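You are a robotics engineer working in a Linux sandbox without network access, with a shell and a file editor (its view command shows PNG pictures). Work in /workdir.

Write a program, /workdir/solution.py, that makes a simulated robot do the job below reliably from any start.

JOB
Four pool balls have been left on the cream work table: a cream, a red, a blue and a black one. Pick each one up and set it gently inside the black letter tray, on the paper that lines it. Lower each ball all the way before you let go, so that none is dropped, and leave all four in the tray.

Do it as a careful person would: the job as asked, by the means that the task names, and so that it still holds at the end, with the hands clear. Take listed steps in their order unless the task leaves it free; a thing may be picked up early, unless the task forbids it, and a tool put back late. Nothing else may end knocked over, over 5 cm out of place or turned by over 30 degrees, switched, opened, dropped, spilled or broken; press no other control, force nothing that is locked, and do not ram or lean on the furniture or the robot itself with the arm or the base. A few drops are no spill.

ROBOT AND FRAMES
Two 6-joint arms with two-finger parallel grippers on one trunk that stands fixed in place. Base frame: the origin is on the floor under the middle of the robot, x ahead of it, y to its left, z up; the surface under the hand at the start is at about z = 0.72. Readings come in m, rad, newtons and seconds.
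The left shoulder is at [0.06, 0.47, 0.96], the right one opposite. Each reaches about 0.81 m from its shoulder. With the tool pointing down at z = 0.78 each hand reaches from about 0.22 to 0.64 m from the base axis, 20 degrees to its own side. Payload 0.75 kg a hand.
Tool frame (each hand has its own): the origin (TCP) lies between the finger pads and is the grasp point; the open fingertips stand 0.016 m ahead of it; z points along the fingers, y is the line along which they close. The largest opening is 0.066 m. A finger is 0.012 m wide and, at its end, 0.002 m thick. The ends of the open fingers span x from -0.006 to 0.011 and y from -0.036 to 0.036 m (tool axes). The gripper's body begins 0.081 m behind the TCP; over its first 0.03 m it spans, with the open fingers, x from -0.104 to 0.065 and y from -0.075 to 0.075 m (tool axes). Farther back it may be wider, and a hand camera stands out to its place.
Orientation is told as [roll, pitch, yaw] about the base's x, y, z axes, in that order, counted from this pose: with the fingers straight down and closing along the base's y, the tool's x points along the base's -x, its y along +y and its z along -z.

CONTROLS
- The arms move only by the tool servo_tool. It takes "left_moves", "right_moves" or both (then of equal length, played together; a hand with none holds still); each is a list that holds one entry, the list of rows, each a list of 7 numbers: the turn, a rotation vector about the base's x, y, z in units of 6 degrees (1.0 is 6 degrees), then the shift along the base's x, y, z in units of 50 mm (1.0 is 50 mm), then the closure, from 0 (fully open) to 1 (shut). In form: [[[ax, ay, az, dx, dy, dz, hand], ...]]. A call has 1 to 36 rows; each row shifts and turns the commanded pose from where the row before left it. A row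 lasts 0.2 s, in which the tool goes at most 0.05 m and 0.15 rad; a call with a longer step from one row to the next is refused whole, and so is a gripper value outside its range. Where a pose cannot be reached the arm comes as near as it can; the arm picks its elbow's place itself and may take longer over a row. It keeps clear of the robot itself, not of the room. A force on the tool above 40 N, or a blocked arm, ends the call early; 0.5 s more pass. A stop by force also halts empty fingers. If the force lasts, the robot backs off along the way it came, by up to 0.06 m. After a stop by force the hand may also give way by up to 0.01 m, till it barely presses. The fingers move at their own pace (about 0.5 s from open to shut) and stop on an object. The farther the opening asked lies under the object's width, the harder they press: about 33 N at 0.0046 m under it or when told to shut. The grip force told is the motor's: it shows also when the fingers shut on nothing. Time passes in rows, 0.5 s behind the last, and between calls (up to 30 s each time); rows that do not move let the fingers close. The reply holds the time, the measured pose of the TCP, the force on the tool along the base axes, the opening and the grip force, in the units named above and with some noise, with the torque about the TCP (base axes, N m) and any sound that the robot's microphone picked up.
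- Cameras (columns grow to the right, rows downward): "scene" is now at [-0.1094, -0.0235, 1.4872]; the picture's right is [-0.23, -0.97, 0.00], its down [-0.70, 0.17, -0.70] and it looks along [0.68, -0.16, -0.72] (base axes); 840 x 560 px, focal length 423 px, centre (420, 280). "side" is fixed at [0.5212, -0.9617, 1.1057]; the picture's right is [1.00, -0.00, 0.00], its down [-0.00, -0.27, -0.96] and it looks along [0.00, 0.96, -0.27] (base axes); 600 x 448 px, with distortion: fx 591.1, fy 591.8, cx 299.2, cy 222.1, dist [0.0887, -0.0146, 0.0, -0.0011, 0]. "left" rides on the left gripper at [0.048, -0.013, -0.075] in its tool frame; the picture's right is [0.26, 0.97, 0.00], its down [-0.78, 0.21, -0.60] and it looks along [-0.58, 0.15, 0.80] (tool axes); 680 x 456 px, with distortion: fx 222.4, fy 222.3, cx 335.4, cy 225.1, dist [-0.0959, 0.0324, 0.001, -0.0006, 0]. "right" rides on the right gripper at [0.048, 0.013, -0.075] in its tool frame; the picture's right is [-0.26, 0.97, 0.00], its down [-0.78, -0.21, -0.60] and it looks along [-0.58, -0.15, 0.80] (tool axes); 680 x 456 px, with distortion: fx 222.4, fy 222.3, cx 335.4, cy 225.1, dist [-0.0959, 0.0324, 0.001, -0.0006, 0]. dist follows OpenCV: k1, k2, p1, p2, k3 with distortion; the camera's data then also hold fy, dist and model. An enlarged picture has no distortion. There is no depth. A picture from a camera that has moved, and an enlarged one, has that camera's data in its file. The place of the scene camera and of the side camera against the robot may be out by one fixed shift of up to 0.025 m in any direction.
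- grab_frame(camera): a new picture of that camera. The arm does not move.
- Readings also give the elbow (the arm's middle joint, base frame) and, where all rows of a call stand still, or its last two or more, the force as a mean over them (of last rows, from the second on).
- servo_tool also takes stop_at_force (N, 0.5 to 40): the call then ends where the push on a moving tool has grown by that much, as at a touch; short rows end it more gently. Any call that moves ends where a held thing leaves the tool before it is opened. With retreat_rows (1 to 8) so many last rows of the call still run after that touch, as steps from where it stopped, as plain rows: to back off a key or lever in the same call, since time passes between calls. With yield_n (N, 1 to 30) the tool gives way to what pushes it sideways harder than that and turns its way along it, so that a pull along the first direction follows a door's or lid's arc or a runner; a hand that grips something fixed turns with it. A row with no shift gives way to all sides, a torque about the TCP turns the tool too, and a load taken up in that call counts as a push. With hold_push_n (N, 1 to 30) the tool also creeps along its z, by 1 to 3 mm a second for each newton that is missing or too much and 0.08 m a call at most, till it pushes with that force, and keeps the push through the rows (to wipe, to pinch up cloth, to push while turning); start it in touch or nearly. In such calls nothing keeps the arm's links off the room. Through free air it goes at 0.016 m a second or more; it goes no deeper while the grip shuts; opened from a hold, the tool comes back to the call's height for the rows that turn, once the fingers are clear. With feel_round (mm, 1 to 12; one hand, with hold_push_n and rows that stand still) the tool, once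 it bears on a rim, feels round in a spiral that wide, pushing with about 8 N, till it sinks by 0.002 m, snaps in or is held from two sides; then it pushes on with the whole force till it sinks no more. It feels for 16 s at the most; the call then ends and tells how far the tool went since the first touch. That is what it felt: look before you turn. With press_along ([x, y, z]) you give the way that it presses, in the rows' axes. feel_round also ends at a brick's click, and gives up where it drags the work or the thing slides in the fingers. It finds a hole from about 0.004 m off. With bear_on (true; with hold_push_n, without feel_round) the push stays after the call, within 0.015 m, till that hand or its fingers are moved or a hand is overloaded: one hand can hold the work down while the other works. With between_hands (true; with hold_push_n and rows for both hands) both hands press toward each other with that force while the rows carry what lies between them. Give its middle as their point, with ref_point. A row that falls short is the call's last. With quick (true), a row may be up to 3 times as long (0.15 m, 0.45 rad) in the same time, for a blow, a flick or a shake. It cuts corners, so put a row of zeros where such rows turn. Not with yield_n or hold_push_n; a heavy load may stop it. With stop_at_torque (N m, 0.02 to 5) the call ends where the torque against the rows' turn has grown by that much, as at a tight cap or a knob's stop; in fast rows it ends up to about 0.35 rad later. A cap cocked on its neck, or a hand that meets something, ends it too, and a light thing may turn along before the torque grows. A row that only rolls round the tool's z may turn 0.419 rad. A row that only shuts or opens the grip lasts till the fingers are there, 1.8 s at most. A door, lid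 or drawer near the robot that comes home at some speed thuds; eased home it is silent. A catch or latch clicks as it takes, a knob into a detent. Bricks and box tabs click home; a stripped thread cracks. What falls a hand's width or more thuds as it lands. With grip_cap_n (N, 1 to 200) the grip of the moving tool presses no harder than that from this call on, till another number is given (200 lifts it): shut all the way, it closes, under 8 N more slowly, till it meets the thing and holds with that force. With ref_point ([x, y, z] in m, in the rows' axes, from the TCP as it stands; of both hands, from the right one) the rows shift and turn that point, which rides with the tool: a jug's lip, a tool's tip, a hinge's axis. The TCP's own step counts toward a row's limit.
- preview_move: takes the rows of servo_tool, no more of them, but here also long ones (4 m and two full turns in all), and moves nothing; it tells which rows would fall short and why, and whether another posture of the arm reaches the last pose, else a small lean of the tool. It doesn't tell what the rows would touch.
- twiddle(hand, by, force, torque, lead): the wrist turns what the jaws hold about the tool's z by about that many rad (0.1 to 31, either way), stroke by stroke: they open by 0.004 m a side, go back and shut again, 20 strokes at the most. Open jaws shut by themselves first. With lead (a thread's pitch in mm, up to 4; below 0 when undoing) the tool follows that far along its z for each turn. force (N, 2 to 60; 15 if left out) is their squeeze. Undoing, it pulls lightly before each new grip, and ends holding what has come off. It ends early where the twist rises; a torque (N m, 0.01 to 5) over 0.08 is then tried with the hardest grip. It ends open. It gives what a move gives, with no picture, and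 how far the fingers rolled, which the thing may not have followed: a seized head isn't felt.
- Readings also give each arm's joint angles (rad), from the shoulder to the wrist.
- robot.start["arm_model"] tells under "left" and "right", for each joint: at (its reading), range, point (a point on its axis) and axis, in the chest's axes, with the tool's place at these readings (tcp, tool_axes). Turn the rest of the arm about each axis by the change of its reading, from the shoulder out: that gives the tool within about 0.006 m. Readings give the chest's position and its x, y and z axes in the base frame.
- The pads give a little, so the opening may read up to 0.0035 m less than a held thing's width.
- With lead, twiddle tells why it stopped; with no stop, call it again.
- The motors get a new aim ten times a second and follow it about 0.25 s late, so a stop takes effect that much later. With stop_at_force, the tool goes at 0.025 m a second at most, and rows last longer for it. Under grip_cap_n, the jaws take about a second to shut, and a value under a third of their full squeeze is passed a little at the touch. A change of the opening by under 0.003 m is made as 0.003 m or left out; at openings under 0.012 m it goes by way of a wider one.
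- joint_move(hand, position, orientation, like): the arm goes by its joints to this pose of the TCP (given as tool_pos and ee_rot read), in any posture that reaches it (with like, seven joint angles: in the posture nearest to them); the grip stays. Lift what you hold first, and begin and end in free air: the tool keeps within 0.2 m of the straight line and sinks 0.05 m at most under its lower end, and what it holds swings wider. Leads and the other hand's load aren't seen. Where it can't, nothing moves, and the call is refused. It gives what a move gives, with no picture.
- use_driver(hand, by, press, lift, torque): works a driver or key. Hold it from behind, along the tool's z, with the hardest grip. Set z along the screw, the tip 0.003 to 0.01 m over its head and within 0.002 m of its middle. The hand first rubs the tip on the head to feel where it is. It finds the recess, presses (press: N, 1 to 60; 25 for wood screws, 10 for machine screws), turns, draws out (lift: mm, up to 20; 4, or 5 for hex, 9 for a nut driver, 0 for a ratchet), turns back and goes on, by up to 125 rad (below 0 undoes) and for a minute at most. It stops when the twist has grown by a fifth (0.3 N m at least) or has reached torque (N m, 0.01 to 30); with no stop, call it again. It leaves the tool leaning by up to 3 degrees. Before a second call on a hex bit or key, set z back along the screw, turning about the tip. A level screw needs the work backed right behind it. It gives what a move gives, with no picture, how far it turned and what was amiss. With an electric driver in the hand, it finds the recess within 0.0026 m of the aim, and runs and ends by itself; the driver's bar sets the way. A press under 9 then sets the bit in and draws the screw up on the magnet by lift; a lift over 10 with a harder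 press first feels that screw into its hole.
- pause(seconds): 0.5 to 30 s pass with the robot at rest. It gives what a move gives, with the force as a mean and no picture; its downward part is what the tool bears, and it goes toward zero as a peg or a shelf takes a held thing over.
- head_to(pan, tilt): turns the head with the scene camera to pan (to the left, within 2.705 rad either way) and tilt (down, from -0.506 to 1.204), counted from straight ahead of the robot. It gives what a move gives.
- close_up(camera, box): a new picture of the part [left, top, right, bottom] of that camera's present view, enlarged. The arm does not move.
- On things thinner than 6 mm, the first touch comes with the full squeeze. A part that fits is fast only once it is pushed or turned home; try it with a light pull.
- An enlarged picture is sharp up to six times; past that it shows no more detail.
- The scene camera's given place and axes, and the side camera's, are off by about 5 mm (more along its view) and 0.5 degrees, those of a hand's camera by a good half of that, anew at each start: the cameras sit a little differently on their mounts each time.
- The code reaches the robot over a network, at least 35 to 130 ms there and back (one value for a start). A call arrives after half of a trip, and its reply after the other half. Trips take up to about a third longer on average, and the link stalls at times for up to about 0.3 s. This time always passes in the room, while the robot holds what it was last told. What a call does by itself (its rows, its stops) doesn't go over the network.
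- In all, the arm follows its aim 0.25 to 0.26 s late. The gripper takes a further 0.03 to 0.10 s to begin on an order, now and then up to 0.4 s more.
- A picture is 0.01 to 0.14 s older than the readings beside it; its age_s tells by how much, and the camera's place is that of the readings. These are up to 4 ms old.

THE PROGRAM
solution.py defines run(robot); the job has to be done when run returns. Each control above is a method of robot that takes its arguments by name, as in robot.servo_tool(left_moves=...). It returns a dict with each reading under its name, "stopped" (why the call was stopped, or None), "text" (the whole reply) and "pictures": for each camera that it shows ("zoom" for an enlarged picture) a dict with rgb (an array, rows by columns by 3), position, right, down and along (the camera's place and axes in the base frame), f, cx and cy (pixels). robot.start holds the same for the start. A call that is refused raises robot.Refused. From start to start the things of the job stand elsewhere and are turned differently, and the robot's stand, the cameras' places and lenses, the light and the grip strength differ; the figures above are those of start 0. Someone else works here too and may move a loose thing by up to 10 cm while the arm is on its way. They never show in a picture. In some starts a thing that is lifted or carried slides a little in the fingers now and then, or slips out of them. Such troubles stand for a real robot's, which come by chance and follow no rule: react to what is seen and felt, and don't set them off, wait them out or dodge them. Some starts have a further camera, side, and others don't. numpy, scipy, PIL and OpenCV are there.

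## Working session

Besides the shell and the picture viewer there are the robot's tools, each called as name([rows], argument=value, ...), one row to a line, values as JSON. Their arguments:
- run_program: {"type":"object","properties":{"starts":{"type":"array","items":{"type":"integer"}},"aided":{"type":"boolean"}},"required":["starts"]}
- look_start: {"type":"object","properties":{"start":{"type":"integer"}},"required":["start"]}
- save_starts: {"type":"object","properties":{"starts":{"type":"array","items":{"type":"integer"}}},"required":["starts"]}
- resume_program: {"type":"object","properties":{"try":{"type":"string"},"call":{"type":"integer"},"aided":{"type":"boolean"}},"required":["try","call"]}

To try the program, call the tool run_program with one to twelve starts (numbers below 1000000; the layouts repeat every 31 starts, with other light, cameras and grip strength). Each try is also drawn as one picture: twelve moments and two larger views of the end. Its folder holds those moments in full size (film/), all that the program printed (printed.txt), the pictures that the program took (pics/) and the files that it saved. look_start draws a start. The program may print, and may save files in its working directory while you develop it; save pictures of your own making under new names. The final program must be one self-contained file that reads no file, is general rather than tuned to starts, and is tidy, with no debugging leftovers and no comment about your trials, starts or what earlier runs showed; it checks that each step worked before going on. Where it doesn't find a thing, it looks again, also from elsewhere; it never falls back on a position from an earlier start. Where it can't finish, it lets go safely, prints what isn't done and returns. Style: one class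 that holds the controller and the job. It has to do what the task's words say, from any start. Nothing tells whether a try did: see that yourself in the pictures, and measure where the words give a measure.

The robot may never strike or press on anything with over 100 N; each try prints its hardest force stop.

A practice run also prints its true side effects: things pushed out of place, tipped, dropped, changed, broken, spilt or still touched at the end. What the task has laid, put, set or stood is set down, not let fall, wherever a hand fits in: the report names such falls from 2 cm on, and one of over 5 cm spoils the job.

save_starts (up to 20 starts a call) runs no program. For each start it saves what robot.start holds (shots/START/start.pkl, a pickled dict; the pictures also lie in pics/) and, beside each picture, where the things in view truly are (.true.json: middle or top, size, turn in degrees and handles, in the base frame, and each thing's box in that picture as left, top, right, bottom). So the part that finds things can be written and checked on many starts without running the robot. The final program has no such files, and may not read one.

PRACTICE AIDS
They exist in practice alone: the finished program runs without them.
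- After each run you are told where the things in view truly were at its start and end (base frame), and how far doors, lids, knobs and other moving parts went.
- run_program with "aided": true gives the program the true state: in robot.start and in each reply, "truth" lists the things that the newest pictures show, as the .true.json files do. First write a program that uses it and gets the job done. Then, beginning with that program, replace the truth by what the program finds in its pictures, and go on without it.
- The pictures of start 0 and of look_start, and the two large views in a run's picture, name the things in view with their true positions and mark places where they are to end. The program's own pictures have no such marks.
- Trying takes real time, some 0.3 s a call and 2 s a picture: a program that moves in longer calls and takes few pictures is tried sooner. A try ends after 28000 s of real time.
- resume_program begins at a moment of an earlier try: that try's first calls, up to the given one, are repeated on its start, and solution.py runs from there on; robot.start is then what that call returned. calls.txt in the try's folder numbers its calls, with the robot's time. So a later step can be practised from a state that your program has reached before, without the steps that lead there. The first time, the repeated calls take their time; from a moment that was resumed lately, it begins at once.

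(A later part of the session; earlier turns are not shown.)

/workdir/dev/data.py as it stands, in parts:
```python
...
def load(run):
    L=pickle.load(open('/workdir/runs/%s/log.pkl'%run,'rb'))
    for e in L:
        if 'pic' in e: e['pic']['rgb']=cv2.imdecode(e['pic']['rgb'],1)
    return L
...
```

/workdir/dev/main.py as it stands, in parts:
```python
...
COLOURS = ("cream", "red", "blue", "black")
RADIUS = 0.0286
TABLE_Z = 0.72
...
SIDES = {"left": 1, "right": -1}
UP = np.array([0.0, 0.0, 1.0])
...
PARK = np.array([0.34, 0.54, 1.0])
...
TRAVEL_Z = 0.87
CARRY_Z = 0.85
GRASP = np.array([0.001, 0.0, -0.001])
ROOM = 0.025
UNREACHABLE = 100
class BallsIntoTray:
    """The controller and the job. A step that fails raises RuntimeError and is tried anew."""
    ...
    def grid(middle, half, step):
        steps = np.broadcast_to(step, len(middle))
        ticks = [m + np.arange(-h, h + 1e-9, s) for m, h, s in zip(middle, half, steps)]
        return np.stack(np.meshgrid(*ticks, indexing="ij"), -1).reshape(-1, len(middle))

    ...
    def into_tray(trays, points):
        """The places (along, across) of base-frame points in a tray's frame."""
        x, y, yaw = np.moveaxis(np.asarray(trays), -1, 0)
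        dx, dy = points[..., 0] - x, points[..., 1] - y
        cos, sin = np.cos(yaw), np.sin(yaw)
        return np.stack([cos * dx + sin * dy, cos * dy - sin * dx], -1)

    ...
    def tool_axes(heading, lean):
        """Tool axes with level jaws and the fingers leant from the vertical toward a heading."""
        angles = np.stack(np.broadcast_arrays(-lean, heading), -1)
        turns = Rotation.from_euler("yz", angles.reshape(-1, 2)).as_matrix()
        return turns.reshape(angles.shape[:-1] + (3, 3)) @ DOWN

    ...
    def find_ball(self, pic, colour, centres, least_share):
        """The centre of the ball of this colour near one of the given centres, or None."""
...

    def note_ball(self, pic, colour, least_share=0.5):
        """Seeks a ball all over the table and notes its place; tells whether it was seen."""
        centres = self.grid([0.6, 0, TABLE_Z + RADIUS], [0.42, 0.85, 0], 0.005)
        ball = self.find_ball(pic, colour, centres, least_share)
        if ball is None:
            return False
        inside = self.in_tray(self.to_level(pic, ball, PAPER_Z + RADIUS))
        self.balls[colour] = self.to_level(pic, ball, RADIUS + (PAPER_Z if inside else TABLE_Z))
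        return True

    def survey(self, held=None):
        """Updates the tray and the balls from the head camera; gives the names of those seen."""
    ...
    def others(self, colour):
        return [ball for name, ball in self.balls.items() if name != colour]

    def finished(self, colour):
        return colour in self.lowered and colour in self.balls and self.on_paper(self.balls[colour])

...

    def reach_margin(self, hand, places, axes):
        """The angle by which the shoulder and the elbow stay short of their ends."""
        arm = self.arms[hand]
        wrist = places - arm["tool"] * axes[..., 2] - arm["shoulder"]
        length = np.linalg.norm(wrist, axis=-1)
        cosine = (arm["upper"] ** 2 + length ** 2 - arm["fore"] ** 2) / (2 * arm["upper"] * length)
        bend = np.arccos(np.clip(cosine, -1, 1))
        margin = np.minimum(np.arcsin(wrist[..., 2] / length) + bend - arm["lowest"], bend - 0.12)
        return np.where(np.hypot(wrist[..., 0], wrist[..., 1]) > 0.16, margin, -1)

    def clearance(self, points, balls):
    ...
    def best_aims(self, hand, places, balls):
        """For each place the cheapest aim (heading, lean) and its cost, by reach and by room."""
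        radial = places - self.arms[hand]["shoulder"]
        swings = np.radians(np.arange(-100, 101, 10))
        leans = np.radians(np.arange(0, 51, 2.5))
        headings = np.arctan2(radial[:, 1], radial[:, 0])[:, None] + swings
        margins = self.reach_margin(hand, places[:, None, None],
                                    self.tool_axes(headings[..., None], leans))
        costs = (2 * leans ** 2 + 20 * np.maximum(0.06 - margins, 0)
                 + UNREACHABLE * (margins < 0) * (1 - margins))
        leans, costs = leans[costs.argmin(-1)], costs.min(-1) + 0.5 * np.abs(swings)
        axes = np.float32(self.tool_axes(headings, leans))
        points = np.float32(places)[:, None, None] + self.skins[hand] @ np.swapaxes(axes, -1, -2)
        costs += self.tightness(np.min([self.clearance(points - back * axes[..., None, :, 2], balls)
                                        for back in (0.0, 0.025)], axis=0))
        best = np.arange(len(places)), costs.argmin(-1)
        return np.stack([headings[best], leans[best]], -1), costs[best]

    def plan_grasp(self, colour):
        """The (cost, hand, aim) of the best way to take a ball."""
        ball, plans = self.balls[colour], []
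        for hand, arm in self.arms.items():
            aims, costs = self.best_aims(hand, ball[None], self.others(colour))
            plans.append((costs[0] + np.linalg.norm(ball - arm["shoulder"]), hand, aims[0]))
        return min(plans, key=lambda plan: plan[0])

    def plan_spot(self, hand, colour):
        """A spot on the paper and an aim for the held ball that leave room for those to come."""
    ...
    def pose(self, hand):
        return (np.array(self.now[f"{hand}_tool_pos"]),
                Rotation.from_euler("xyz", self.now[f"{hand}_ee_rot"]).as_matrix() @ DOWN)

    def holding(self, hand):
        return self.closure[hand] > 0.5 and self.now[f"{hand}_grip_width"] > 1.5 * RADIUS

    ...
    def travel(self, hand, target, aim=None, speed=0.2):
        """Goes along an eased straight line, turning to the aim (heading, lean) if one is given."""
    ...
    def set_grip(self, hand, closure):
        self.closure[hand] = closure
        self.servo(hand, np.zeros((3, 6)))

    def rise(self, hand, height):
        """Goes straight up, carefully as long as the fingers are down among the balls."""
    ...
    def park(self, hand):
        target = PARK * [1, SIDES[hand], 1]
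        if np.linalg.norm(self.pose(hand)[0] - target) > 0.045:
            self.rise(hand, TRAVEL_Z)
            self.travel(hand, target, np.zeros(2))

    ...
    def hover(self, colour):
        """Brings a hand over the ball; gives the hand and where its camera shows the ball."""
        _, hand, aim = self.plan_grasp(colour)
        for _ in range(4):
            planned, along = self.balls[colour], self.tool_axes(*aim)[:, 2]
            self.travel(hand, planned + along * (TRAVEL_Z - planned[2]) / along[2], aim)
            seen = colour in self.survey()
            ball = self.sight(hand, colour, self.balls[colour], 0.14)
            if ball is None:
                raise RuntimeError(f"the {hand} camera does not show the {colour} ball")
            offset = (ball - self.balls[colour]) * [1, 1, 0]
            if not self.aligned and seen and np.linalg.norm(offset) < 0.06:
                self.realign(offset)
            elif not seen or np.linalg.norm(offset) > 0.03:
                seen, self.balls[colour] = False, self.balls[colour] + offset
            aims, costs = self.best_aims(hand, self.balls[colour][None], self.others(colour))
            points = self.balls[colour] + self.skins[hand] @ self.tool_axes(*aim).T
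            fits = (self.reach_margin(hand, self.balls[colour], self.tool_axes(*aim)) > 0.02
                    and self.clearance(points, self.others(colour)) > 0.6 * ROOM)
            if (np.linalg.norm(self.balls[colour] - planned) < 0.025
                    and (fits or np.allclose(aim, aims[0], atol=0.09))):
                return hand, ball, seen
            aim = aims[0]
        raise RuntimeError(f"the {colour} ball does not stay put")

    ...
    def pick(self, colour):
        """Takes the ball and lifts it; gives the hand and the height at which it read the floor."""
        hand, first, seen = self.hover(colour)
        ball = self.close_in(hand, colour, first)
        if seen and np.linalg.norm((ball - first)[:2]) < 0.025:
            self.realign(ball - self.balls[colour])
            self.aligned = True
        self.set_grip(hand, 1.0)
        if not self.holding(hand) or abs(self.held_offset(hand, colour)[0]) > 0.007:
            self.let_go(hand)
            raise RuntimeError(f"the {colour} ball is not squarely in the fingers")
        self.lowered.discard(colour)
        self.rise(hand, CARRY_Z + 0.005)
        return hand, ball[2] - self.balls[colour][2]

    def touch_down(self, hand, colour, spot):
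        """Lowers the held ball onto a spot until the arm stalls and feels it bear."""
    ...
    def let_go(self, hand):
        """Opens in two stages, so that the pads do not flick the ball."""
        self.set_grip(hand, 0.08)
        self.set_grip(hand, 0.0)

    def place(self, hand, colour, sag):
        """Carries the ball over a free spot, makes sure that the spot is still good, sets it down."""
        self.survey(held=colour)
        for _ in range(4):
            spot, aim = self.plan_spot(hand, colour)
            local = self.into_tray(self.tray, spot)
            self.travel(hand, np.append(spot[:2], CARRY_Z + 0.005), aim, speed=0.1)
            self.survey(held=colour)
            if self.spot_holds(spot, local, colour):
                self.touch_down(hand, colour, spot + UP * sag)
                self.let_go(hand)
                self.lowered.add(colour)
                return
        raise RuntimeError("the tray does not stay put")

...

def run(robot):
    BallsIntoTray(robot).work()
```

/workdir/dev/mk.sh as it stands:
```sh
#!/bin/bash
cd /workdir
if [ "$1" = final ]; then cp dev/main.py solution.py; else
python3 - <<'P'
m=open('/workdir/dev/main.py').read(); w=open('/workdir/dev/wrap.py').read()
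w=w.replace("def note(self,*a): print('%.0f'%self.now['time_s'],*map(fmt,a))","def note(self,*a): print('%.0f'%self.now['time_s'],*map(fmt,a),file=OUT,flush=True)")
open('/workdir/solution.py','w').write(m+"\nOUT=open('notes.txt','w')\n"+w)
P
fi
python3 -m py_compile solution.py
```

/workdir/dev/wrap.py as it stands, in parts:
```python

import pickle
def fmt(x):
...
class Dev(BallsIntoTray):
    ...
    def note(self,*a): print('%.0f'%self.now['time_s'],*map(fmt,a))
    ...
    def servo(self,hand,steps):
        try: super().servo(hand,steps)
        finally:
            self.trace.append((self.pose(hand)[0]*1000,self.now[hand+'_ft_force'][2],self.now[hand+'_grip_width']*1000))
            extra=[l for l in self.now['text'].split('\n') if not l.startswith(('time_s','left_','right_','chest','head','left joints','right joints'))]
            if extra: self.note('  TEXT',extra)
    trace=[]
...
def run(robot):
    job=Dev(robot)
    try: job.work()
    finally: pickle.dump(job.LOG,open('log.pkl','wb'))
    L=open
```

```bash
cd /workdir; cat runs/005_start3/notes.txt; cat runs/005_start3/printed.txt | tail -30
```

```text
9 survey [606.0 -65.0 -14.9] 0.94  [cream [538.1 215.0] 0.94 0.88] [red [717.3 186.2] 0.65 0.90] [blue [609.4 -295.5] 0.65 0.83] [black [728.1 -344.6] 0.76 0.85]
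9 PICK cream left [-28.1 0.00] 0.58
14 survey [606.0 -65.0 -15.6] 0.94  [cream [536.9 214.3] 0.98 0.83] [red [717.3 186.9] 0.78 0.56] [blue [609.1 -295.5] 0.63 0.85] [black [728.1 -344.7] 0.76 0.85]
14   sight cream [4.9 -4.5 125.7] at [529.7 214.0 748.3] [0.99 0.94] lag [0.98 -2.9 -3.9]
14   realign [-7.2 -0.31 -0.00]
17   sight cream [4.0 -1.72 72.6] at [528.0 212.5 748.5] [1.00 0.82] lag [-0.31 -1.68 -7.8]
18   sight cream [-0.76 -1.43 41.9] at [527.9 211.1 745.4] [0.97 0.60] lag [0.50 -2.2 -7.6]
20   sight cream [0.40 -1.23 16.7] at [526.9 211.1 747.5] [0.97 0.65] lag [1.41 -3.6 -7.4]
21   sight cream [-1.00 -0.31 -3.7] at [526.7 210.8 748.2] [0.95 0.76] lag [3.3 -4.4 -5.4]
21   realign [-3.0 -3.1 -0.43]
23   grip 53.0 32.7
23   sight cream [-0.45 -0.08 -3.7] at [527.6 209.6 748.1] [0.79 0.75] lag [1.99 -2.7 -5.3]
35   creep 0,0,0 0,-0,0 2,-0,0 3,0,0 2,0,-0 2,-0,0 2,-1,1 1,-1,3 -1,-1,6 -2,-0,13 -2,-0,18 1,1,22 1,1,25 -1,-0,29 -2,-1,31
37 survey [595.0 -68.0 -14.9] 0.95  red? [blue [598.4 -298.8] 0.61 0.85] [black [717.9 -348.1] 0.75 0.85]
37 SPOT cream [551.5 -56.4 753.6] [-57.0 50.0] room 14.1
42 survey [595.0 -68.0 -14.8] 0.92  red? [blue [598.9 -298.9] 0.64 0.85] [black [718.0 -348.1] 0.76 0.86]
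42   sight cream [-2.3 0.29 -4.1] at [549.2 -48.7 853.8] [0.96 0.68] lag [1.81 -6.2 5.6]
57   down 30.3/8.4 19.2/7.9 17.4/7.4 15.7/7.8 15.8/6.6 12.0/7.6 9.5/8.3 9.0/7.2 6.7/7.5 3.3/8.0 1.8/7.7 -0.7/9.5 -0.8/7.3 -3.6/9.2 -3.5/9.9 -3.3/11.2 xy [551.9 -60.0]
70   creep 0,2,-0 3,1,-2 4,-1,-4 5,-1,-4 3,-0,-2 -0,0,1 -6,-1,6 -10,-1,12 -13,1,17 -16,-1,21 -19,1,25
78 survey [596.0 -68.0 -14.9] 0.95  [cream [558.5 -54.4] 0.84 1.00] [red [707.0 182.7] 0.65 0.92] [blue [598.7 -298.8] 0.62 0.86] [black [718.1 -348.1] 0.76 0.86]
78 PICK blue right [17.6 0.00] 0.60
82 survey [595.0 -68.0 -15.3] 0.95  [cream [558.4 -54.4] 0.79 1.00] [red [707.1 182.7] 0.66 0.92] [blue [599.1 -299.0] 0.66 0.83] [black [799.5 -1.44] 0.50 0.71]
82   sight blue [1.93 4.9 121.7] at [590.2 -296.1 747.1] [0.93 0.88] lag [3.4 2.6 1.30]
84   sight blue [2.1 2.2 74.1] at [591.5 -293.7 747.5] [0.88 0.85] lag [0.98 2.3 -4.1]
86   sight blue [-1.57 0.75 39.8] at [594.1 -292.3 746.3] [0.86 0.65] lag [0.90 2.5 -3.7]
88   sight blue [-4.3 1.27 14.2] at [594.0 -291.6 747.8] [0.75 0.65] lag [5.6 4.5 -0.59]
89   sight blue [2.3 -0.78 18.3] at [594.2 -291.9 747.4] [0.80 0.75] lag [4.3 3.7 0.51]
90   sight blue [3.7 0.16 3.0] at [594.1 -291.1 746.8] [0.70 0.79] lag [1.75 2.3 -2.9]
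91   sight blue [0.94 -0.16 -1.80] at [594.5 -291.1 747.8] [0.65 0.81] lag [1.46 2.1 -3.1]
91   realign [-4.6 7.9 -0.79]
92   grip 53.3 32.7
92   sight blue [1.15 3.4 -2.0] at [593.2 -287.8 747.7] [0.72 0.83] lag [1.46 2.2 -2.7]
105   creep 0,0,0 3,-0,0 3,-0,0 2,0,0 1,1,1 1,1,1 1,1,-0 2,1,0 0,-0,4 -1,-0,8 -3,-1,15 -1,0,19 3,-1,20 2,-1,24 0,-1,27 0,0,29
107 survey [591.0 -60.0 -14.9] 0.96  [cream [553.9 -46.5] 0.80 1.00] [red [702.2 190.7] 0.65 0.92] [black [877.7 678.5] 0.68 0.60]
107 SPOT blue [590.1 -121.8 753.6] [73.3 20.0] room 23.7
111 survey [589.0 -60.0 -15.6] 0.96  [cream [553.6 -46.6] 0.81 1.00] [red [702.5 190.6] 0.67 0.90] [black [721.9 -337.5] 0.73 0.69]
111   sight blue [-0.93 3.8 -1.75] at [584.5 -125.5 857.4] [0.47 0.69] lag [2.1 5.1 -0.30]
127   down 43.6/4.3 22.2/3.7 20.8/3.2 17.9/3.5 14.6/2.9 12.8/3.7 10.9/3.1 9.0/3.9 7.3/4.5 4.6/5.7 1.6/4.0 1.1/3.9 -2.6/4.3 -3.7/4.1 -4.4/6.1 -4.5/5.7 -4.6/8.6 xy [593.8 -125.2]
143   creep 0,-0,-0 1,0,-1 3,2,-1 2,1,-0 -0,0,0 -0,0,0 1,0,0 -0,1,2 -3,-0,8 -7,-1,13 -7,0,17 -3,3,17 -6,1,20 -8,-1,24 -11,-3,30
149 survey [591.0 -60.0 -14.9] 0.92  [cream [553.8 -46.8] 0.76 1.00] [red [702.5 190.6] 0.65 0.90] [blue [595.1 -123.3] 0.91 1.00] [black [713.5 -340.2] 0.76 0.85]
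149 PICK black right [11.2 25.0] 1.08
154 survey [591.0 -60.0 -14.9] 0.92  [cream [554.0 -46.7] 0.80 1.00] [red [702.4 190.6] 0.66 0.92] [blue [595.1 -123.1] 0.93 0.97] [black [713.1 -340.1] 0.76 0.82]
154   sight black [1.74 1.20 144.5] at [708.3 -339.7 742.4] [0.72 0.92] lag [5.3 2.6 -5.0]
157   sight black [-3.7 1.48 70.7] at [711.6 -337.6 743.1] [0.69 0.86] lag [6.5 3.2 -5.4]
159   sight black [0.59 0.43 38.7] at [712.6 -336.4 744.1] [0.72 0.86] lag [5.8 2.7 -5.8]
160   sight black [1.19 0.52 18.7] at [713.2 -336.3 744.4] [0.73 0.81] lag [4.9 3.0 -5.8]
161   sight black [-1.11 -0.27 -2.1] at [714.5 -335.8 744.7] [0.51 0.72] lag [5.1 2.4 -4.2]
162   sight black [0.74 -0.87 -1.31] at [714.5 -335.6 745.3] [0.60 0.71] lag [5.4 1.42 -4.5]
162   realign [1.34 4.5 -3.3]
164   grip 53.9 32.9
164   sight black [2.0 3.8 -0.68] at [712.2 -331.3 744.7] [0.59 0.53] lag [5.9 1.52 -5.0]
176   TEXT [stops so far: 1, the hardest at 40 N stopped in row 1 (right hand): the force on the tool passed its limit at 40 N (the readings are from after the stop); the commanded pose is now the measured one]
176   creep -0,0,-0 -0,0,-0 1,0,-0 2,-0,-0 2,-0,-0 1,-0,-0 1,0,-0 1,-0,0 -1,-0,3 -3,-0,6 -2,0,7 -5,0,12 -9,-0,17 -13,1,25
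176   TEXT [stops so far: 1, the hardest at 40 N]
177   TEXT [stops so far: 1, the hardest at 40 N]
178   TEXT [stops so far: 1, the hardest at 40 N]
179   TEXT [stops so far: 1, the hardest at 40 N]
180   TEXT [stops so far: 1, the hardest at 40 N]
180   TEXT [stops so far: 1, the hardest at 40 N]
181   TEXT [stops so far: 1, the hardest at 40 N]
181   creep 0,0,-1 2,0,-1 4,0,-2 3,-1,-2 1,0,-1 -0,0,1 -3,-0,5
182   TEXT [stops so far: 2, the hardest at 40 N stopped in row 3 (right hand): the force on the tool passed its limit at 40 N (the readings are from after the stop); the commanded pose is now the measured one]
During handling of the above exception, another exception occurred:

Traceback (most recent call last):
  File "solution.py", line 841, in run
    try: job.work()
         ~~~~~~~~^^
  File "solution.py", line 768, in work
    self.recover(colour)
    ~~~~~~~~~~~~^^^^^^^^
  File "solution.py", line 748, in recover
    self.rise(hand, CARRY_Z)
    ~~~~~~~~~^^^^^^^^^^^^^^^
  File "solution.py", line 625, in rise
    self.travel(hand, np.append(position[:2], height), speed=0.08)
    ~~~~~~~~~~~^^^^^^^^^^^^^^^^^^^^^^^^^^^^^^^^^^^^^^^^^^^^^^^^^^^
  File "solution.py", line 590, in travel
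    self.servo(hand, np.hstack([(path[1:] * path[:-1].inv()).as_rotvec(),
    ~~~~~~~~~~^^^^^^^^^^^^^^^^^^^^^^^^^^^^^^^^^^^^^^^^^^^^^^^^^^^^^^^^^^^
  File "solution.py", line 822, in servo
    try: super().servo(hand,steps)
         ~~~~~~~~~~~~~^^^^^^^^^^^^
  File "solution.py", line 569, in servo
    raise RuntimeError(f"the {hand} arm was stopped: {self.now['stopped']}")
RuntimeError: the right arm was stopped: stopped in row 3 (right hand): the force on the tool passed its limit at 40 N (the readings are from after the stop); the commanded pose is now the measured one
```

```bash
cd /workdir; cat runs/005_start1/notes.txt | cut -c1-400
```

```text
8 survey [485.0 5.0 12.4] 0.93  [cream [379.7 382.3] 0.91 0.88] [red [537.6 237.1] 0.68 0.89] [blue [379.3 -208.5] 0.88 0.99] [black [467.8 -236.2] 0.74 0.92]
8 PICK cream left [-15.4 0.00] 0.39
12 survey [485.0 5.0 12.4] 0.93  [cream [378.7 381.7] 0.98 0.90] [red [537.6 237.1] 0.68 0.90] [blue [379.2 -208.5] 0.87 1.00] [black [467.8 -236.2] 0.74 0.92]
12   sight cream [-5.5 1.38 130.9] at [380.7 382.9 744.1] [1.00 0.99] lag [4.2 -2.5 -5.0]
12   realign [1.99 1.24 -0.00]
15   sight cream [4.6 -1.70 72.8] at [381.6 380.2 743.1] [1.00 0.97] lag [0.26 -0.67 -7.9]
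16   sight cream [-1.15 -2.1 37.7] at [382.3 378.6 743.5] [1.00 0.90] lag [0.90 -1.50 -7.0]
17   sight cream [-0.73 0.06 37.4] at [382.3 378.6 743.5] [0.99 0.96] lag [2.4 -1.90 -5.3]
19   sight cream [1.32 0.55 19.5] at [382.7 378.4 744.2] [0.98 0.96] lag [1.94 -1.11 -6.5]
20   sight cream [0.54 -1.04 -1.62] at [382.7 377.3 744.9] [0.93 0.82] lag [2.1 -1.10 -6.7]
20   realign [2.00 -5.6 -3.7]
22   grip 52.6 32.5
22   sight cream [0.34 1.05 -1.89] at [383.7 378.7 744.8] [0.92 0.68] lag [1.87 -0.60 -6.3]
31   creep 0,0,0 3,0,-0 4,0,0 1,-0,4 -1,1,8 -3,-1,12 -0,-1,16 0,-1,20 2,1,24 0,0,27 -1,-1,31
34 survey [488.0 0.00 12.4] 0.95  [red [541.7 232.7] 0.68 0.90] [blue [383.3 -213.0] 0.88 1.00] [black [471.8 -240.7] 0.74 0.92]
34 SPOT cream [533.7 71.5 753.6] [-70.1 10.0] room 25.9
40 survey [488.0 0.00 12.4] 0.96  [red [541.8 233.0] 0.68 0.88] [blue [383.5 -212.9] 0.90 0.99] [black [471.8 -240.6] 0.73 0.92]
40   sight cream [0.12 0.56 -1.95] at [532.2 76.1 852.2] [0.72 0.85] lag [1.87 -4.0 4.7]
57   down 37.6/3.9 21.7/2.4 20.2/3.5 17.7/2.7 15.3/3.6 12.2/3.0 11.3/2.9 8.8/3.7 5.9/2.8 5.4/2.5 4.9/3.6 3.5/3.1 -0.8/3.0 -2.2/3.4 -4.1/4.2 -4.1/5.4 -4.3/9.1 xy [531.1 70.3]
74   creep -0,-1,0 0,-1,-0 2,-1,-1 2,-1,-1 2,-1,-1 -0,-0,1 -0,-0,2 1,-1,3 -2,0,9 -2,0,11 -2,-0,16 -3,-0,18 -6,1,25 -6,1,29
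81 survey [489.0 0.00 12.8] 0.93  [cream [529.6 68.7] 0.87 1.00] [red [541.6 232.7] 0.67 0.90] [blue [383.4 -212.9] 0.88 1.00] [black [471.8 -240.6] 0.74 0.92]
81 PICK red left [-26.3 0.00] 0.58
85 survey [488.0 0.00 12.8] 0.93  [cream [529.4 68.9] 0.87 1.00] [red [541.6 232.7] 0.69 0.89] [blue [383.5 -212.9] 0.89 0.97] [black [471.8 -240.6] 0.73 0.92]
85   sight red [-0.36 8.1 131.1] at [541.5 241.3 743.8] [0.99 0.99] lag [2.8 -3.1 -5.0]
88   sight red [1.62 1.60 73.2] at [541.7 239.0 744.0] [0.99 0.97] lag [3.2 0.74 -9.4]
90   sight red [-0.23 -1.59 38.5] at [542.1 237.6 744.1] [0.98 0.99] lag [3.3 0.14 -9.0]
91   sight red [-0.83 -2.1 35.8] at [542.0 237.4 744.1] [0.96 0.99] lag [4.0 -2.2 -5.8]
92   sight red [-1.32 -1.21 37.5] at [542.5 237.3 744.1] [0.99 0.99] lag [4.8 -4.1 -4.3]
94   sight red [3.7 -0.90 23.0] at [542.3 237.0 744.2] [0.98 0.97] lag [2.3 -3.5 -8.4]
95   sight red [-0.60 -0.21 -3.2] at [542.6 236.2 744.5] [0.86 0.97] lag [3.3 -3.5 -6.5]
95   realign [1.03 3.4 -4.1]
97   grip 52.4 33.4
97   sight red [0.11 0.77 -3.4] at [543.3 236.5 744.6] [0.86 0.86] lag [2.4 -2.6 -6.4]
110   creep 1,-0,0 2,-0,0 3,-0,0 1,-1,0 2,-0,0 1,0,1 -0,-1,2 -1,-0,5 0,-1,10 0,-0,13 -0,2,17 -1,0,21 -1,0,25 -1,-1,31 -1,-1,34
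112 survey [490.0 4.0 12.8] 0.92  [cream [530.4 72.2] 0.86 1.00] [blue [384.3 -209.4] 0.86 1.00] [black [472.9 -237.2] 0.73 0.92]
112 SPOT red [403.6 45.9 753.6] [-61.0 0.00] room 27.7
117 survey [486.0 3.0 12.8] 0.93  [cream [822.6 766.7] 0.68 0.53] [blue [384.5 -209.6] 0.89 1.00] [black [472.9 -237.2] 0.73 0.92]
117   sight red [-0.06 0.70 -3.6] at [401.8 51.4 860.7] [0.79 0.92] lag [2.5 -5.2 -2.1]
133   down 42.7/3.6 17.5/3.1 13.7/2.6 12.2/3.1 10.5/2.0 9.7/4.1 8.5/3.9 6.3/4.0 5.4/4.6 3.6/3.0 1.0/3.3 -1.0/2.7 -3.3/2.7 -4.3/5.4 -4.5/6.7 xy [400.7 46.4]
149   creep -1,-0,0 1,-1,-0 3,-1,0 2,-0,0 -1,-0,0 -1,-0,0 -0,0,5 -0,0,9 1,-0,12 1,-0,16 3,-1,17 1,-1,20 -2,-0,26 -3,1,32
156 survey [489.0 3.0 12.8] 0.90  [cream [530.6 72.2] 0.87 1.00] [red [399.6 45.4] 0.74 0.89] [blue [384.3 -209.5] 0.87 0.99] [black [472.9 -237.2] 0.74 0.93]
156 PICK black right [19.4 0.00] 0.61
160 survey [489.0 3.0 12.8] 0.90  [cream [530.6 72.2] 0.88 1.00] [red [399.4 45.4] 0.74 0.88] [blue [384.6 -209.6] 0.91 1.00] [black [472.8 -237.3] 0.74 0.93]
160   sight black [-2.4 2.6 123.2] at [470.9 -236.4 748.5] [0.93 0.90] lag [2.9 4.0 -1.60]
163   sight black [3.4 -0.50 72.9] at [471.5 -236.4 748.8] [0.95 0.88] lag [0.33 2.9 -5.8]
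165   sight black [0.67 -1.48 39.2] at [472.4 -237.0 748.8] [0.96 0.92] lag [0.45 2.3 -6.1]
166   sight black [-3.6 -1.68 16.3] at [473.2 -237.0 748.8] [0.91 0.82] lag [4.4 2.0 -3.5]
168   sight black [0.07 -0.83 17.6] at [472.8 -237.0 748.9] [0.95 0.82] lag [5.9 1.52 -2.1]
169   sight black [1.42 -0.25 0.60] at [473.7 -236.9 749.0] [0.84 0.64] lag [4.6 1.10 -3.8]
169   realign [0.93 0.39 0.39]
171   grip 54.8 32.5
171   sight black [2.3 -1.55 0.26] at [474.1 -239.1 748.8] [0.86 0.58] lag [3.8 1.80 -3.3]
181   creep 0,-0,0 3,-1,0 3,-1,0 1,-0,1 -0,-0,2 -1,-0,5 -1,-0,9 1,-0,13 1,-0,15 2,0,18 1,1,22 -1,0,26
183 survey [491.0 4.0 12.4] 0.89  [cream [531.5 72.5] 0.90 0.99] [red [400.4 45.8] 0.74 0.88] [blue [385.1 -209.1] 0.88 1.00]
183 SPOT black [512.1 -22.1 753.6] [44.7 15.0] room 25.8
188 survey [491.0 4.0 12.4] 0.87  [cream [531.6 72.7] 0.89 0.97] [red [400.4 45.8] 0.74 0.88] [blue [384.8 -208.9] 0.84 1.00]
188   sight black [2.4 -1.74 0.73] at [510.0 -29.1 848.9] [0.79 0.49] lag [1.81 4.3 4.8]
204   down 40.0/3.1 21.3/3.0 19.0/3.4 18.6/3.2 16.3/2.5 15.6/3.7 15.0/3.0 10.6/2.8 7.7/3.3 6.0/3.0 4.1/3.2 4.0/2.9 1.2/5.4 1.3/4.1 1.2/5.6 1.1/7.5 xy [511.2 -18.3]
217   creep 0,-0,-0 3,-0,-1 2,1,1 -2,1,3 -1,0,3 3,0,0 0,-1,4 -3,0,8 -1,0,8 -5,0,15 -7,-0,20 -6,-0,24
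224 survey [491.0 4.0 12.4] 0.85  [cream [531.3 72.6] 0.87 0.99] [red [400.3 45.8] 0.74 0.86] [blue [384.9 -209.0] 0.86 1.00] [black [511.4 -19.3] 0.74 0.93]
224 PICK blue right [88.8 0.00] 0.90
229 survey [491.0 4.0 12.4] 0.85  [cream [531.7 72.7] 0.88 0.97] [red [400.7 45.7] 0.74 0.88] [blue [384.9 -209.0] 0.87 0.99] [black [511.4 -19.3] 0.74 0.93]
229   sight blue [-6.8 -2.8 129.1] at [382.2 -206.5 748.2] [0.91 0.89] lag [2.4 4.6 -7.3]
232   sight blue [5.0 2.1 71.4] at [382.6 -207.5 749.3] [0.89 0.85] lag [0.11 1.92 -10.8]
234   sight blue [3.2 -1.68 38.6] at [383.0 -207.7 749.5] [0.88 0.78] lag [1.44 0.09 -10.7]
235   sight blue [0.61 -2.8 36.3] at [383.2 -207.8 749.7] [0.85 0.76] lag [4.0 0.47 -8.4]
236   sight blue [-0.95 -1.77 36.7] at [383.5 -207.6 749.7] [0.83 0.78] lag [5.3 2.1 -6.1]
237   sight blue [0.29 1.23 39.4] at [383.4 -207.6 749.5] [0.86 0.81] lag [4.1 2.6 -6.3]
238   sight blue [2.3 3.3 22.5] at [383.7 -207.4 749.9] [0.84 0.67] lag [0.80 1.48 -10.2]
240   sight blue [1.54 1.41 18.8] at [383.6 -207.6 749.9] [0.79 0.74] lag [-0.50 1.20 -10.0]
241   sight blue [0.98 -1.64 -0.91] at [384.2 -208.2 750.0] [0.60 0.72] lag [0.52 1.84 -10.2]
241   realign [-0.64 0.82 1.36]
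243   grip 54.2 32.6
243   sight blue [0.81 -0.20 -1.26] at [382.4 -208.2 749.9] [0.56 0.72] lag [0.92 2.0 -9.7]
253   creep 0,0,0 1,1,0 3,4,1 1,3,1 0,-0,2 -0,-0,5 -3,-1,11 -1,-1,16 2,2,19 2,2,22 0,1,25 -1,1,27
255 survey [490.0 5.0 12.4] 0.84  [cream [530.6 73.4] 0.86 1.00] [red [399.9 46.6] 0.74 0.88] [black [510.8 -18.5] 0.74 0.94]
255 SPOT blue [411.8 -58.3 753.6] [59.5 0.00] room 23.8
259 survey [490.0 5.0 12.4] 0.83  [cream [530.5 73.3] 0.88 1.00] [red [399.7 46.6] 0.74 0.88] [black [858.1 717.8] 0.64 0.57]
259   sight blue [-0.32 -0.34 0.00] at [410.5 -63.2 857.3] [0.78 0.53] lag [1.80 5.0 -2.3]
275   down 46.5/2.7 21.2/2.4 20.0/3.7 18.0/2.7 16.3/3.5 13.4/2.9 11.7/3.0 9.7/3.4 8.9/3.8 6.1/2.6 4.6/3.7 3.3/3.2 0.3/3.3 -0.8/3.5 -0.9/7.1 -0.9/8.6 xy [410.3 -58.3]
290   creep -0,0,0 1,0,-0 3,0,-0 3,-0,-0 2,-0,0 1,-0,1 -0,0,2 -1,1,6 -2,1,11 0,1,14 1,0,18 0,-1,22
296 survey [490.0 5.0 12.4] 0.81  [cream [530.7 73.5] 0.89 0.99] [red [399.7 46.5] 0.74 0.89] [blue [412.9 -57.2] 0.95 1.00] [black [510.9 -18.4] 0.75 0.94]
```

```bash
cd /workdir; tail -45 runs/005_start3/calls.txt | cut -c1-420
```

```text
137 139.8 s servo_tool
138 140.6 s servo_tool
139 141.4 s servo_tool
140 142.2 s servo_tool
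141 142.9 s servo_tool
142 144.9 s servo_tool
143 149.3 s servo_tool
144 149.4 s close_up
145 153.5 s servo_tool
146 153.6 s close_up
147 154.3 s grab_frame
148 157.0 s servo_tool
149 157.1 s grab_frame
150 158.7 s servo_tool
151 158.8 s grab_frame
152 160.0 s servo_tool
153 160.1 s grab_frame
154 161.3 s servo_tool
155 161.4 s grab_frame
156 162.2 s servo_tool
157 162.3 s grab_frame
158 163.8 s servo_tool
159 163.8 s grab_frame
160 164.7 s servo_tool
161 165.5 s servo_tool
162 166.3 s servo_tool
163 167.2 s servo_tool
164 167.9 s servo_tool
165 168.7 s servo_tool
166 169.5 s servo_tool
167 170.5 s servo_tool
168 171.3 s servo_tool
169 172.1 s servo_tool
170 172.9 s servo_tool
171 173.7 s servo_tool
172 174.5 s servo_tool
173 175.6 s servo_tool
174 176.3 s servo_tool
175 177.2 s servo_tool
176 177.9 s servo_tool
177 178.7 s servo_tool
178 179.6 s servo_tool
179 180.4 s servo_tool
180 181.3 s servo_tool
181 182.4 s servo_tool
```

View /workdir/runs/005_start3/film.png

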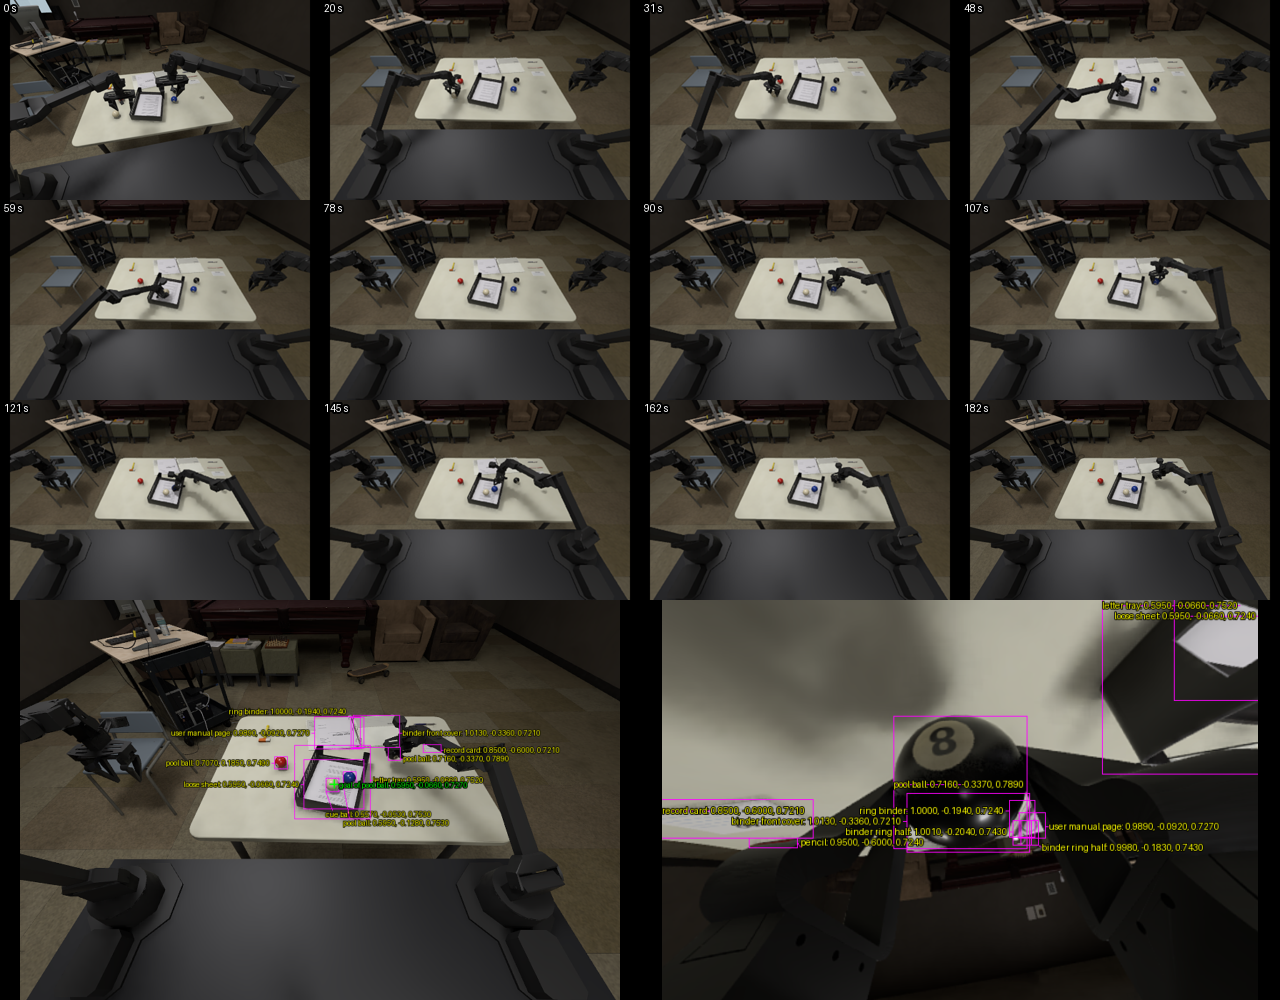

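```bash
cd /workdir; cat dev/plantest.py; cat > /tmp/a.py <<'E'
import sys,pickle,numpy as np
sys.path.insert(0,'dev')
import main as M
class R: pass
r=R(); r.start=pickle.load(open('shots/3/start.pkl','rb'))
j=M.BallsIntoTray(r)
print(j.arms['right'])
m=r.start['arm_model']['right']
for k in m: print(k,np.round(m[k],3).tolist())
arm=j.arms['right']
for d in (0.5,0.55,0.6,0.63,0.65,0.668,0.69,0.71):
    out=[]
    for lean in (0,10,20,30,40,50,55,60):
        ax=j.tool_axes(0.,np.radians(lean))
        p=arm['shoulder']+[d,0,0]; p[2]=0.749
        w=p-arm['tool']*ax[:,2]-arm['shoulder']; L=np.linalg.norm(w)
        c=(arm['upper']**2+L*L-arm['fore']**2)/(2*arm['upper']*L)
        b=np.arccos(min(c,1)); out.append('%d:%.2f/%.2f'%(lean,b,np.arcsin(w[2]/L)+b-arm['lowest']))
    print(d,' '.join(out))
E
python3 /tmp/a.py
```

```text
import sys; sys.path.insert(0,'/workdir')
import solution as S,pickle,numpy as np,json,time
class R: pass
C=[c for c in vars(S).values() if isinstance(c,type) and c.__module__=='solution'][0]
C.note=lambda *a:None
for s in range(20):
    r=R(); r.start=pickle.load(open('/workdir/shots/%d/start.pkl'%s,'rb'))
    v=C(r)
    T=json.load(open('/workdir/shots/%d/pics/000_scene.true.json'%s))['things']
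    v.balls=dict(zip(S.COLOURS,[np.array(t['centre']) for t in T if 'ball' in t['name']]))
    t=[t for t in T if 'tray' in t['name']][0]; v.tray=np.array(t['centre'][:2]+[np.radians(t['yaw']+90)])
    line=''
    def room(h,p,a,c):
        ax=v.axes(*a); return min(v.clearance(p+v.skins[h]@ax.T-b*ax[:,2],v.others(c)) for b in (0,.02))*1000
    for _ in range(4):
        c=min([c for c in v.balls if not v.in_tray(v.balls[c])],key=lambda c:v.plan_grasp(c)[0])
        co,h,a=v.plan_grasp(c); line+=' | %s %2.0f° %3.0f'%(c[:4],np.degrees(a[1]),room(h,v.balls[c],a,c))
        sp,a=v.plan_spot(h,c); line+=' > %2.0f° %2.0f'%(np.degrees(a[1]),room(h,sp,a,c)); v.balls[c]=sp
    print(s,line)
{'shoulder': array([ 0.059806, -0.470012,  0.96    ]), 'upper': np.float64(0.3058847168460693), 'fore': np.float64(0.2999477621186729), 'tool': np.float64(0.1997114668715845), 'lowest': np.float64(0.15294033583938194)}
at [0.873, 0.105, 0.0, 1.388, -0.001, 1.659, 0.872]
range [[-3.054, 3.054], [-1.815, 1.222], [0.0, 0.0], [0.035, 3.107], [-3.054, 3.054], [-1.833, 2.199], [-3.054, 3.054]]
point [[0.06, -0.47, -0.048], [0.06, -0.47, 0.0], [0.06, -0.47, 0.0], [0.118, -0.4, 0.292], [0.246, -0.248, 0.308], [0.31, -0.171, 0.315], [0.31, -0.172, 0.21]]
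axis [[0.0, 0.0, 1.0], [-0.766, 0.642, 0.0], [0.0, 0.0, 0.0], [-0.766, 0.642, 0.0], [0.64, 0.764, 0.077], [-0.766, 0.642, -0.001], [-0.006, -0.009, -1.0]]Traceback (most recent call last):
  File "/tmp/a.py", line 9, in <module>
    for k in m: print(k,np.round(m[k],3).tolist())
                        ~~~~~~~~^^^^^^^^
    return _wrapfunc(a, 'round', decimals=decimals, out=out)
    return _wrapit(obj, method, *args, **kwds)
    result = getattr(arr, method)(*args, **kwds)
numpy._core._exceptions._UFuncOutputCastingError: Cannot cast ufunc 'multiply' output from dtype('float64') to dtype('bool') with casting rule 'same_kind'
```

```bash
cd /workdir; sed -i 's/^for k in m.*$/print({k:v for k,v in m.items() if k not in ("at","range","point","axis")})/' /tmp/a.py; python3 /tmp/a.py
```

```text
{'shoulder': array([ 0.059806, -0.470012,  0.96    ]), 'upper': np.float64(0.3058847168460693), 'fore': np.float64(0.2999477621186729), 'tool': np.float64(0.1997114668715845), 'lowest': np.float64(0.15294033583938194)}
{'slides': [False, False, False, False, False, False, False], 'tcp': [0.3091, -0.1729, 0.1155], 'tool_axes': [[-1.0, -0.0007, 0.0058], [-0.0008, 1.0, -0.0088], [-0.0057, -0.0088, -0.9999]]}
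0.5 0:0.59/0.42 10:0.69/0.50 20:0.77/0.56 30:0.83/0.59 40:0.89/0.58 50:0.93/0.54 55:0.94/0.51 60:0.95/0.47
0.55 0:0.43/0.25 10:0.55/0.37 20:0.64/0.44 30:0.72/0.48 40:0.78/0.49 50:0.83/0.47 55:0.84/0.44 60:0.85/0.41
0.6 0:0.14/-0.04 10:0.36/0.18 20:0.49/0.30 30:0.59/0.36 40:0.66/0.39 50:0.71/0.38 55:0.73/0.36 60:0.75/0.34
0.63 0:0.00/-0.17 10:0.18/0.01 20:0.38/0.18 30:0.50/0.27 40:0.58/0.31 50:0.64/0.31 55:0.66/0.30 60:0.67/0.28
0.65 0:0.00/-0.17 10:0.00/-0.18 20:0.28/0.08 30:0.42/0.20 40:0.52/0.25 50:0.58/0.26 55:0.61/0.26 60:0.62/0.24
0.668 0:0.00/-0.17 10:0.00/-0.18 20:0.14/-0.06 30:0.34/0.13 40:0.46/0.20 50:0.53/0.22 55:0.55/0.21 60:0.57/0.20
0.69 0:0.00/-0.17 10:0.00/-0.17 20:0.00/-0.19 30:0.22/-0.00 40:0.37/0.11 50:0.45/0.15 55:0.48/0.15 60:0.50/0.14
0.71 0:0.00/-0.17 10:0.00/-0.17 20:0.00/-0.19 30:0.00/-0.22 40:0.26/0.01 50:0.37/0.07 55:0.41/0.08 60:0.43/0.08
```

```bash
cd /workdir; cp dev/main.py dev/main_v1.py; python3 - <<'E'
s=open('dev/main.py').read()
def rep(a,b):
    global s
    assert s.count(a)==1,(s.count(a),a)
    s=s.replace(a,b)
rep('''    def reach_margin(self, hand, places, axes):
        """The angle by which the shoulder and the elbow stay short of their ends."""
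''','''    def strain(self, hand, places, axes):
        """What a pose costs: near full stretch the joints' friction reads as a large force."""
''')
rep('''        margin = np.minimum(np.arcsin(wrist[..., 2] / length) + bend - arm["lowest"], bend - 0.12)
        return np.where(np.hypot(wrist[..., 0], wrist[..., 1]) > 0.16, margin, -1)
''','''        margin = np.minimum(np.arcsin(wrist[..., 2] / length) + bend - arm["lowest"], bend - 0.2)
        margin = np.where(np.hypot(wrist[..., 0], wrist[..., 1]) > 0.16, margin, -1)
        return (40 * np.maximum(0.5 - bend, 0) ** 2 + 20 * np.maximum(0.06 - margin, 0)
                + UNREACHABLE * (margin < 0) * (1 - margin))
''')
rep('''        leans = np.radians(np.arange(0, 51, 2.5))
''','''        leans = np.radians(np.arange(0, 56, 2.5))
''')
rep('''        margins = self.reach_margin(hand, places[:, None, None],
                                    self.tool_axes(headings[..., None], leans))
        costs = (2 * leans ** 2 + 20 * np.maximum(0.06 - margins, 0)
                 + UNREACHABLE * (margins < 0) * (1 - margins))
''','''        costs = 2 * leans ** 2 + self.strain(hand, places[:, None, None],
                                             self.tool_axes(headings[..., None], leans))
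''')
rep('''            fits = (self.reach_margin(hand, self.balls[colour], self.tool_axes(*aim)) > 0.02
''','''            fits = (self.strain(hand, self.balls[colour], self.tool_axes(*aim)) < 0.6
''')
rep('''    def note_ball(self, pic, colour, least_share=0.5):
        """Seeks a ball all over the table and notes its place; tells whether it was seen."""
        centres = self.grid([0.6, 0, TABLE_Z + RADIUS], [0.42, 0.85, 0], 0.005)
        ball = self.find_ball(pic, colour, centres, least_share)
''','''    def note_ball(self, pic, colour):
        """Seeks a ball and notes its place; tells whether it was seen."""
        centres = self.grid([0.52, 0, TABLE_Z + RADIUS], [0.34, 0.85, 0], 0.005)
        shoulders = [arm["shoulder"][:2] for arm in self.arms.values()]
        near = cdist(centres[:, :2], shoulders).min(1) < 0.8
        if colour in self.balls:
            near &= np.linalg.norm(centres - self.balls[colour], axis=1) < 0.13
        ball = self.find_ball(pic, colour, centres[near], 0.5)
''')
i=s.index('    def place(self, hand, colour, sag):')
s=s[:i]+'''    def check_spot(self, colour, spot, local):
        """Makes sure that the spot is still at that place in the tray, and still free."""
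        self.survey(held=colour)
        drift = np.abs(self.into_tray(self.tray, spot)) - np.abs(local)
        if np.abs(drift).max() > 0.015:
            raise RuntimeError("the tray has moved")
        if any(np.linalg.norm(ball - spot) < 0.066 for ball in self.others(colour)):
            raise RuntimeError("the spot is no longer free")

    def place(self, hand, colour, sag):
        """Carries the ball to a free spot on the paper and sets it down there."""
        self.rise(hand, CARRY_Z)
        self.survey(held=colour)
        spot, aim = self.plan_spot(hand, colour)
        local = self.into_tray(self.tray, spot)
        self.travel(hand, np.append(spot[:2], CARRY_Z), aim, speed=0.1)
        self.check_spot(colour, spot, local)
        self.touch_down(hand, colour, spot + UP * sag)
        self.check_spot(colour, spot, local)
        self.let_go(hand)
        self.lowered.add(colour)

    def put_back(self, hand, colour, sag):
        """Sets the ball down where it was taken from."""
        spot = self.balls[colour]
        self.rise(hand, CARRY_Z)
        aims, _ = self.best_aims(hand, spot[None], self.others(colour))
        self.travel(hand, np.append(spot[:2], CARRY_Z), aims[0], speed=0.1)
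        self.touch_down(hand, colour, spot + UP * sag)
        self.let_go(hand)

    def attempt(self, step, *details):
        """Runs a step and tells whether it worked."""
        try:
            step(*details)
        except (RuntimeError, self.robot.Refused) as trouble:
            print(f"A step failed: {trouble}.")
            return False
        return True

    def move_ball(self, colour):
        """Takes one ball to the tray; failing that, back to where it lay."""
        hand, sag = self.pick(colour)
        for step in [self.place] * 4 + [self.put_back] * 3:
            if self.holding(hand):
                self.attempt(step, hand, colour, sag)
        if colour not in self.lowered:
            raise RuntimeError(f"the {colour} ball was not set down in the tray")

    def work(self):
        for _ in range(24):
            if not self.attempt(self.look_round):
                continue
            todo = [colour for colour in self.balls
                    if not self.finished(colour) and self.failures[colour] < 5]
            if not todo:
                break
            colour = min(todo, key=lambda name: self.plan_grasp(name)[0] + 3 * self.failures[name])
            self.failures[colour] += not self.attempt(self.move_ball, colour)
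        left = [colour for colour in COLOURS if not self.finished(colour)]
        print(f"Not done: {', '.join(left)}." if left else "All four balls lie on the paper.")


def run(robot):
    BallsIntoTray(robot).work()
'''
rep('''        self.lowered.discard(colour)
        self.rise(hand, CARRY_Z + 0.005)
''','''        self.lowered.discard(colour)
''')
rep('CARRY_Z = 0.85\n','CARRY_Z = 0.855\n')
rep('''        """Takes the ball and lifts it; gives the hand and the height at which it read the floor."""''','''        """Grips the ball; gives the hand and by how much the arm misreads the ball's height."""''')
rep('''        target = PARK * [1, SIDES[hand], 1]
''','''        if self.closure[hand] and not self.holding(hand):
            self.set_grip(hand, 0.0)
        target = PARK * [1, SIDES[hand], 1]
''')
open('dev/main.py','w').write(s)

w=open('dev/wrap.py').read()
w=w.replace("""            extra=[l for""","""            F=np.array(self.now[hand+'_ft_force']); q=self.now[hand+'_joint angles']
            self.FLOG.append((self.now['time_s'],hand,F,q,self.pose(hand),self.command[hand],self.now[hand+'_grip_width'],sys._getframe(1).f_code.co_name,sys._getframe(2).f_code.co_name))
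            extra=[l for""").replace("import pickle","import pickle,sys").replace("LOG=[];","LOG=[]; FLOG=[];")
w=w.replace("'head','left joints','right joints'))]","'head','left joints','right joints'))]\n            extra=[l for l in extra if not l.startswith('stops so far')]")
w=w.replace("pickle.dump(job.LOG,open('log.pkl','wb'))","pickle.dump(job.LOG,open('log.pkl','wb')); pickle.dump(job.FLOG,open('flog.pkl','wb'))").replace("    L=open\n","")
w=w.replace("def run(robot):","""    def attempt(self,step,*d):
        def inner(*d):
            try: step(*d)
            except Exception as e: self.note('FAILED',step.__name__,e); raise
        return super().attempt(inner,*d)
def run(robot):""")
open('dev/wrap.py','w').write(w)
E
sed -i 's/v.axes(/v.tool_axes(/' dev/plantest.py; dev/mk.sh; cd /tmp; python3 /workdir/dev/plantest.py
```

```text
0  | blue  0°  31 > 32° 25 | crea  0°  66 > 40°  1 | blac  0°  97 >  2° 24 | red  7°  60 > 35°  8
1  | crea  0° 134 > 18° 23 | red  2°  25 >  2° 24 | blac  0°  23 > 25° 22 | blue  0°  23 >  2° 22
2  | blue  0°  57 > 22° 23 | red  0°  27 > 35° 25 | crea  0°  23 > 12° 26 | blac  7°  27 >  2° 26
3  | crea  2°  60 > 48°  1 | blue  7°  33 > 35° 23 | blac 38°  59 > 12° 26 | red 50°  80 > 35°  9
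4  | blue  0°  89 > 32° 24 | blac  0° 148 >  0° 24 | crea  0°  57 > 50° 14 | red 42°  25 > 28° 15
5  | crea  0°  39 > 40° 27 | blue  0°  74 > 25° 17 | blac  0° 194 >  0° 22 | red 18°  31 > 25° 19
6  | blue  0°  44 > 10° 26 | blac  0° 199 >  0° 24 | crea  0°  24 > 28° 21 | red  7°  30 >  2° 23
7  | crea  0°  50 > 18° 23 | blac  0° 123 > 22° 23 | blue  0°  24 >  0° 22 | red  7°  70 >  0° 23
8  | crea  0°  64 > 32° 26 | red  0°  84 > 12° 26 | blac  7°  25 > 32° 26 | blue  0°  27 >  7° 23
9  | blue  0° 141 > 22° 22 | crea  0°  23 > 15° 22 | blac  7° 152 > 10° 25 | red 18°  46 >  0° 24
10  | crea  0°  38 >  2° 25 | blue  0°  68 > 22° 22 | blac  5° 106 >  2° 26 | red  0°  28 >  0° 23
11  | crea  0°  25 > 28° 22 | blue  0°  59 > 20° 22 | blac  0° 188 >  2° 24 | red  2°  30 >  5° 24
12  | crea  0°  50 > 32° 26 | blue  0°  62 > 12° 26 | red  0°  35 >  7° 24 | blac  0°  23 >  7° 34
13  | blue  0°  33 > 18° 25 | crea  0°  58 > 20° 20 | blac  0° 123 >  0° 23 | red  0°  24 >  5° 26
14  | blue  0°  58 > 20° 23 | crea  0°  37 > 25° 23 | red 12°  93 >  2° 22 | blac 45°  86 >  0° 26
15  | blac  0° 121 > 30° 15 | blue  0°  31 >  0° 25 | crea  0°  25 > 38° 19 | red 48°  37 > 25° 20
16  | crea  0°  48 > 15° 25 | red  0° 136 >  0° 23 | blue  0°  28 > 15° 24 | blac 38°  45 > 10° 30
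17  | blue  0° 153 > 22° 21 | crea  0°  54 >  0° 24 | blac 28° 169 > 10° 24 | red 50°  28 >  0° 23
18  | blue  0°  62 > 32° 19 | crea  0°  81 > 25° 20 | blac  0° 121 > 10° 20 | red  7° 105 > 18° 24
19  | blue  0°  31 > 28° 24 | crea  0°  70 > 20° 21 | red  0° 127 >  5° 26 | blac  2°  85 >  7° 26
```

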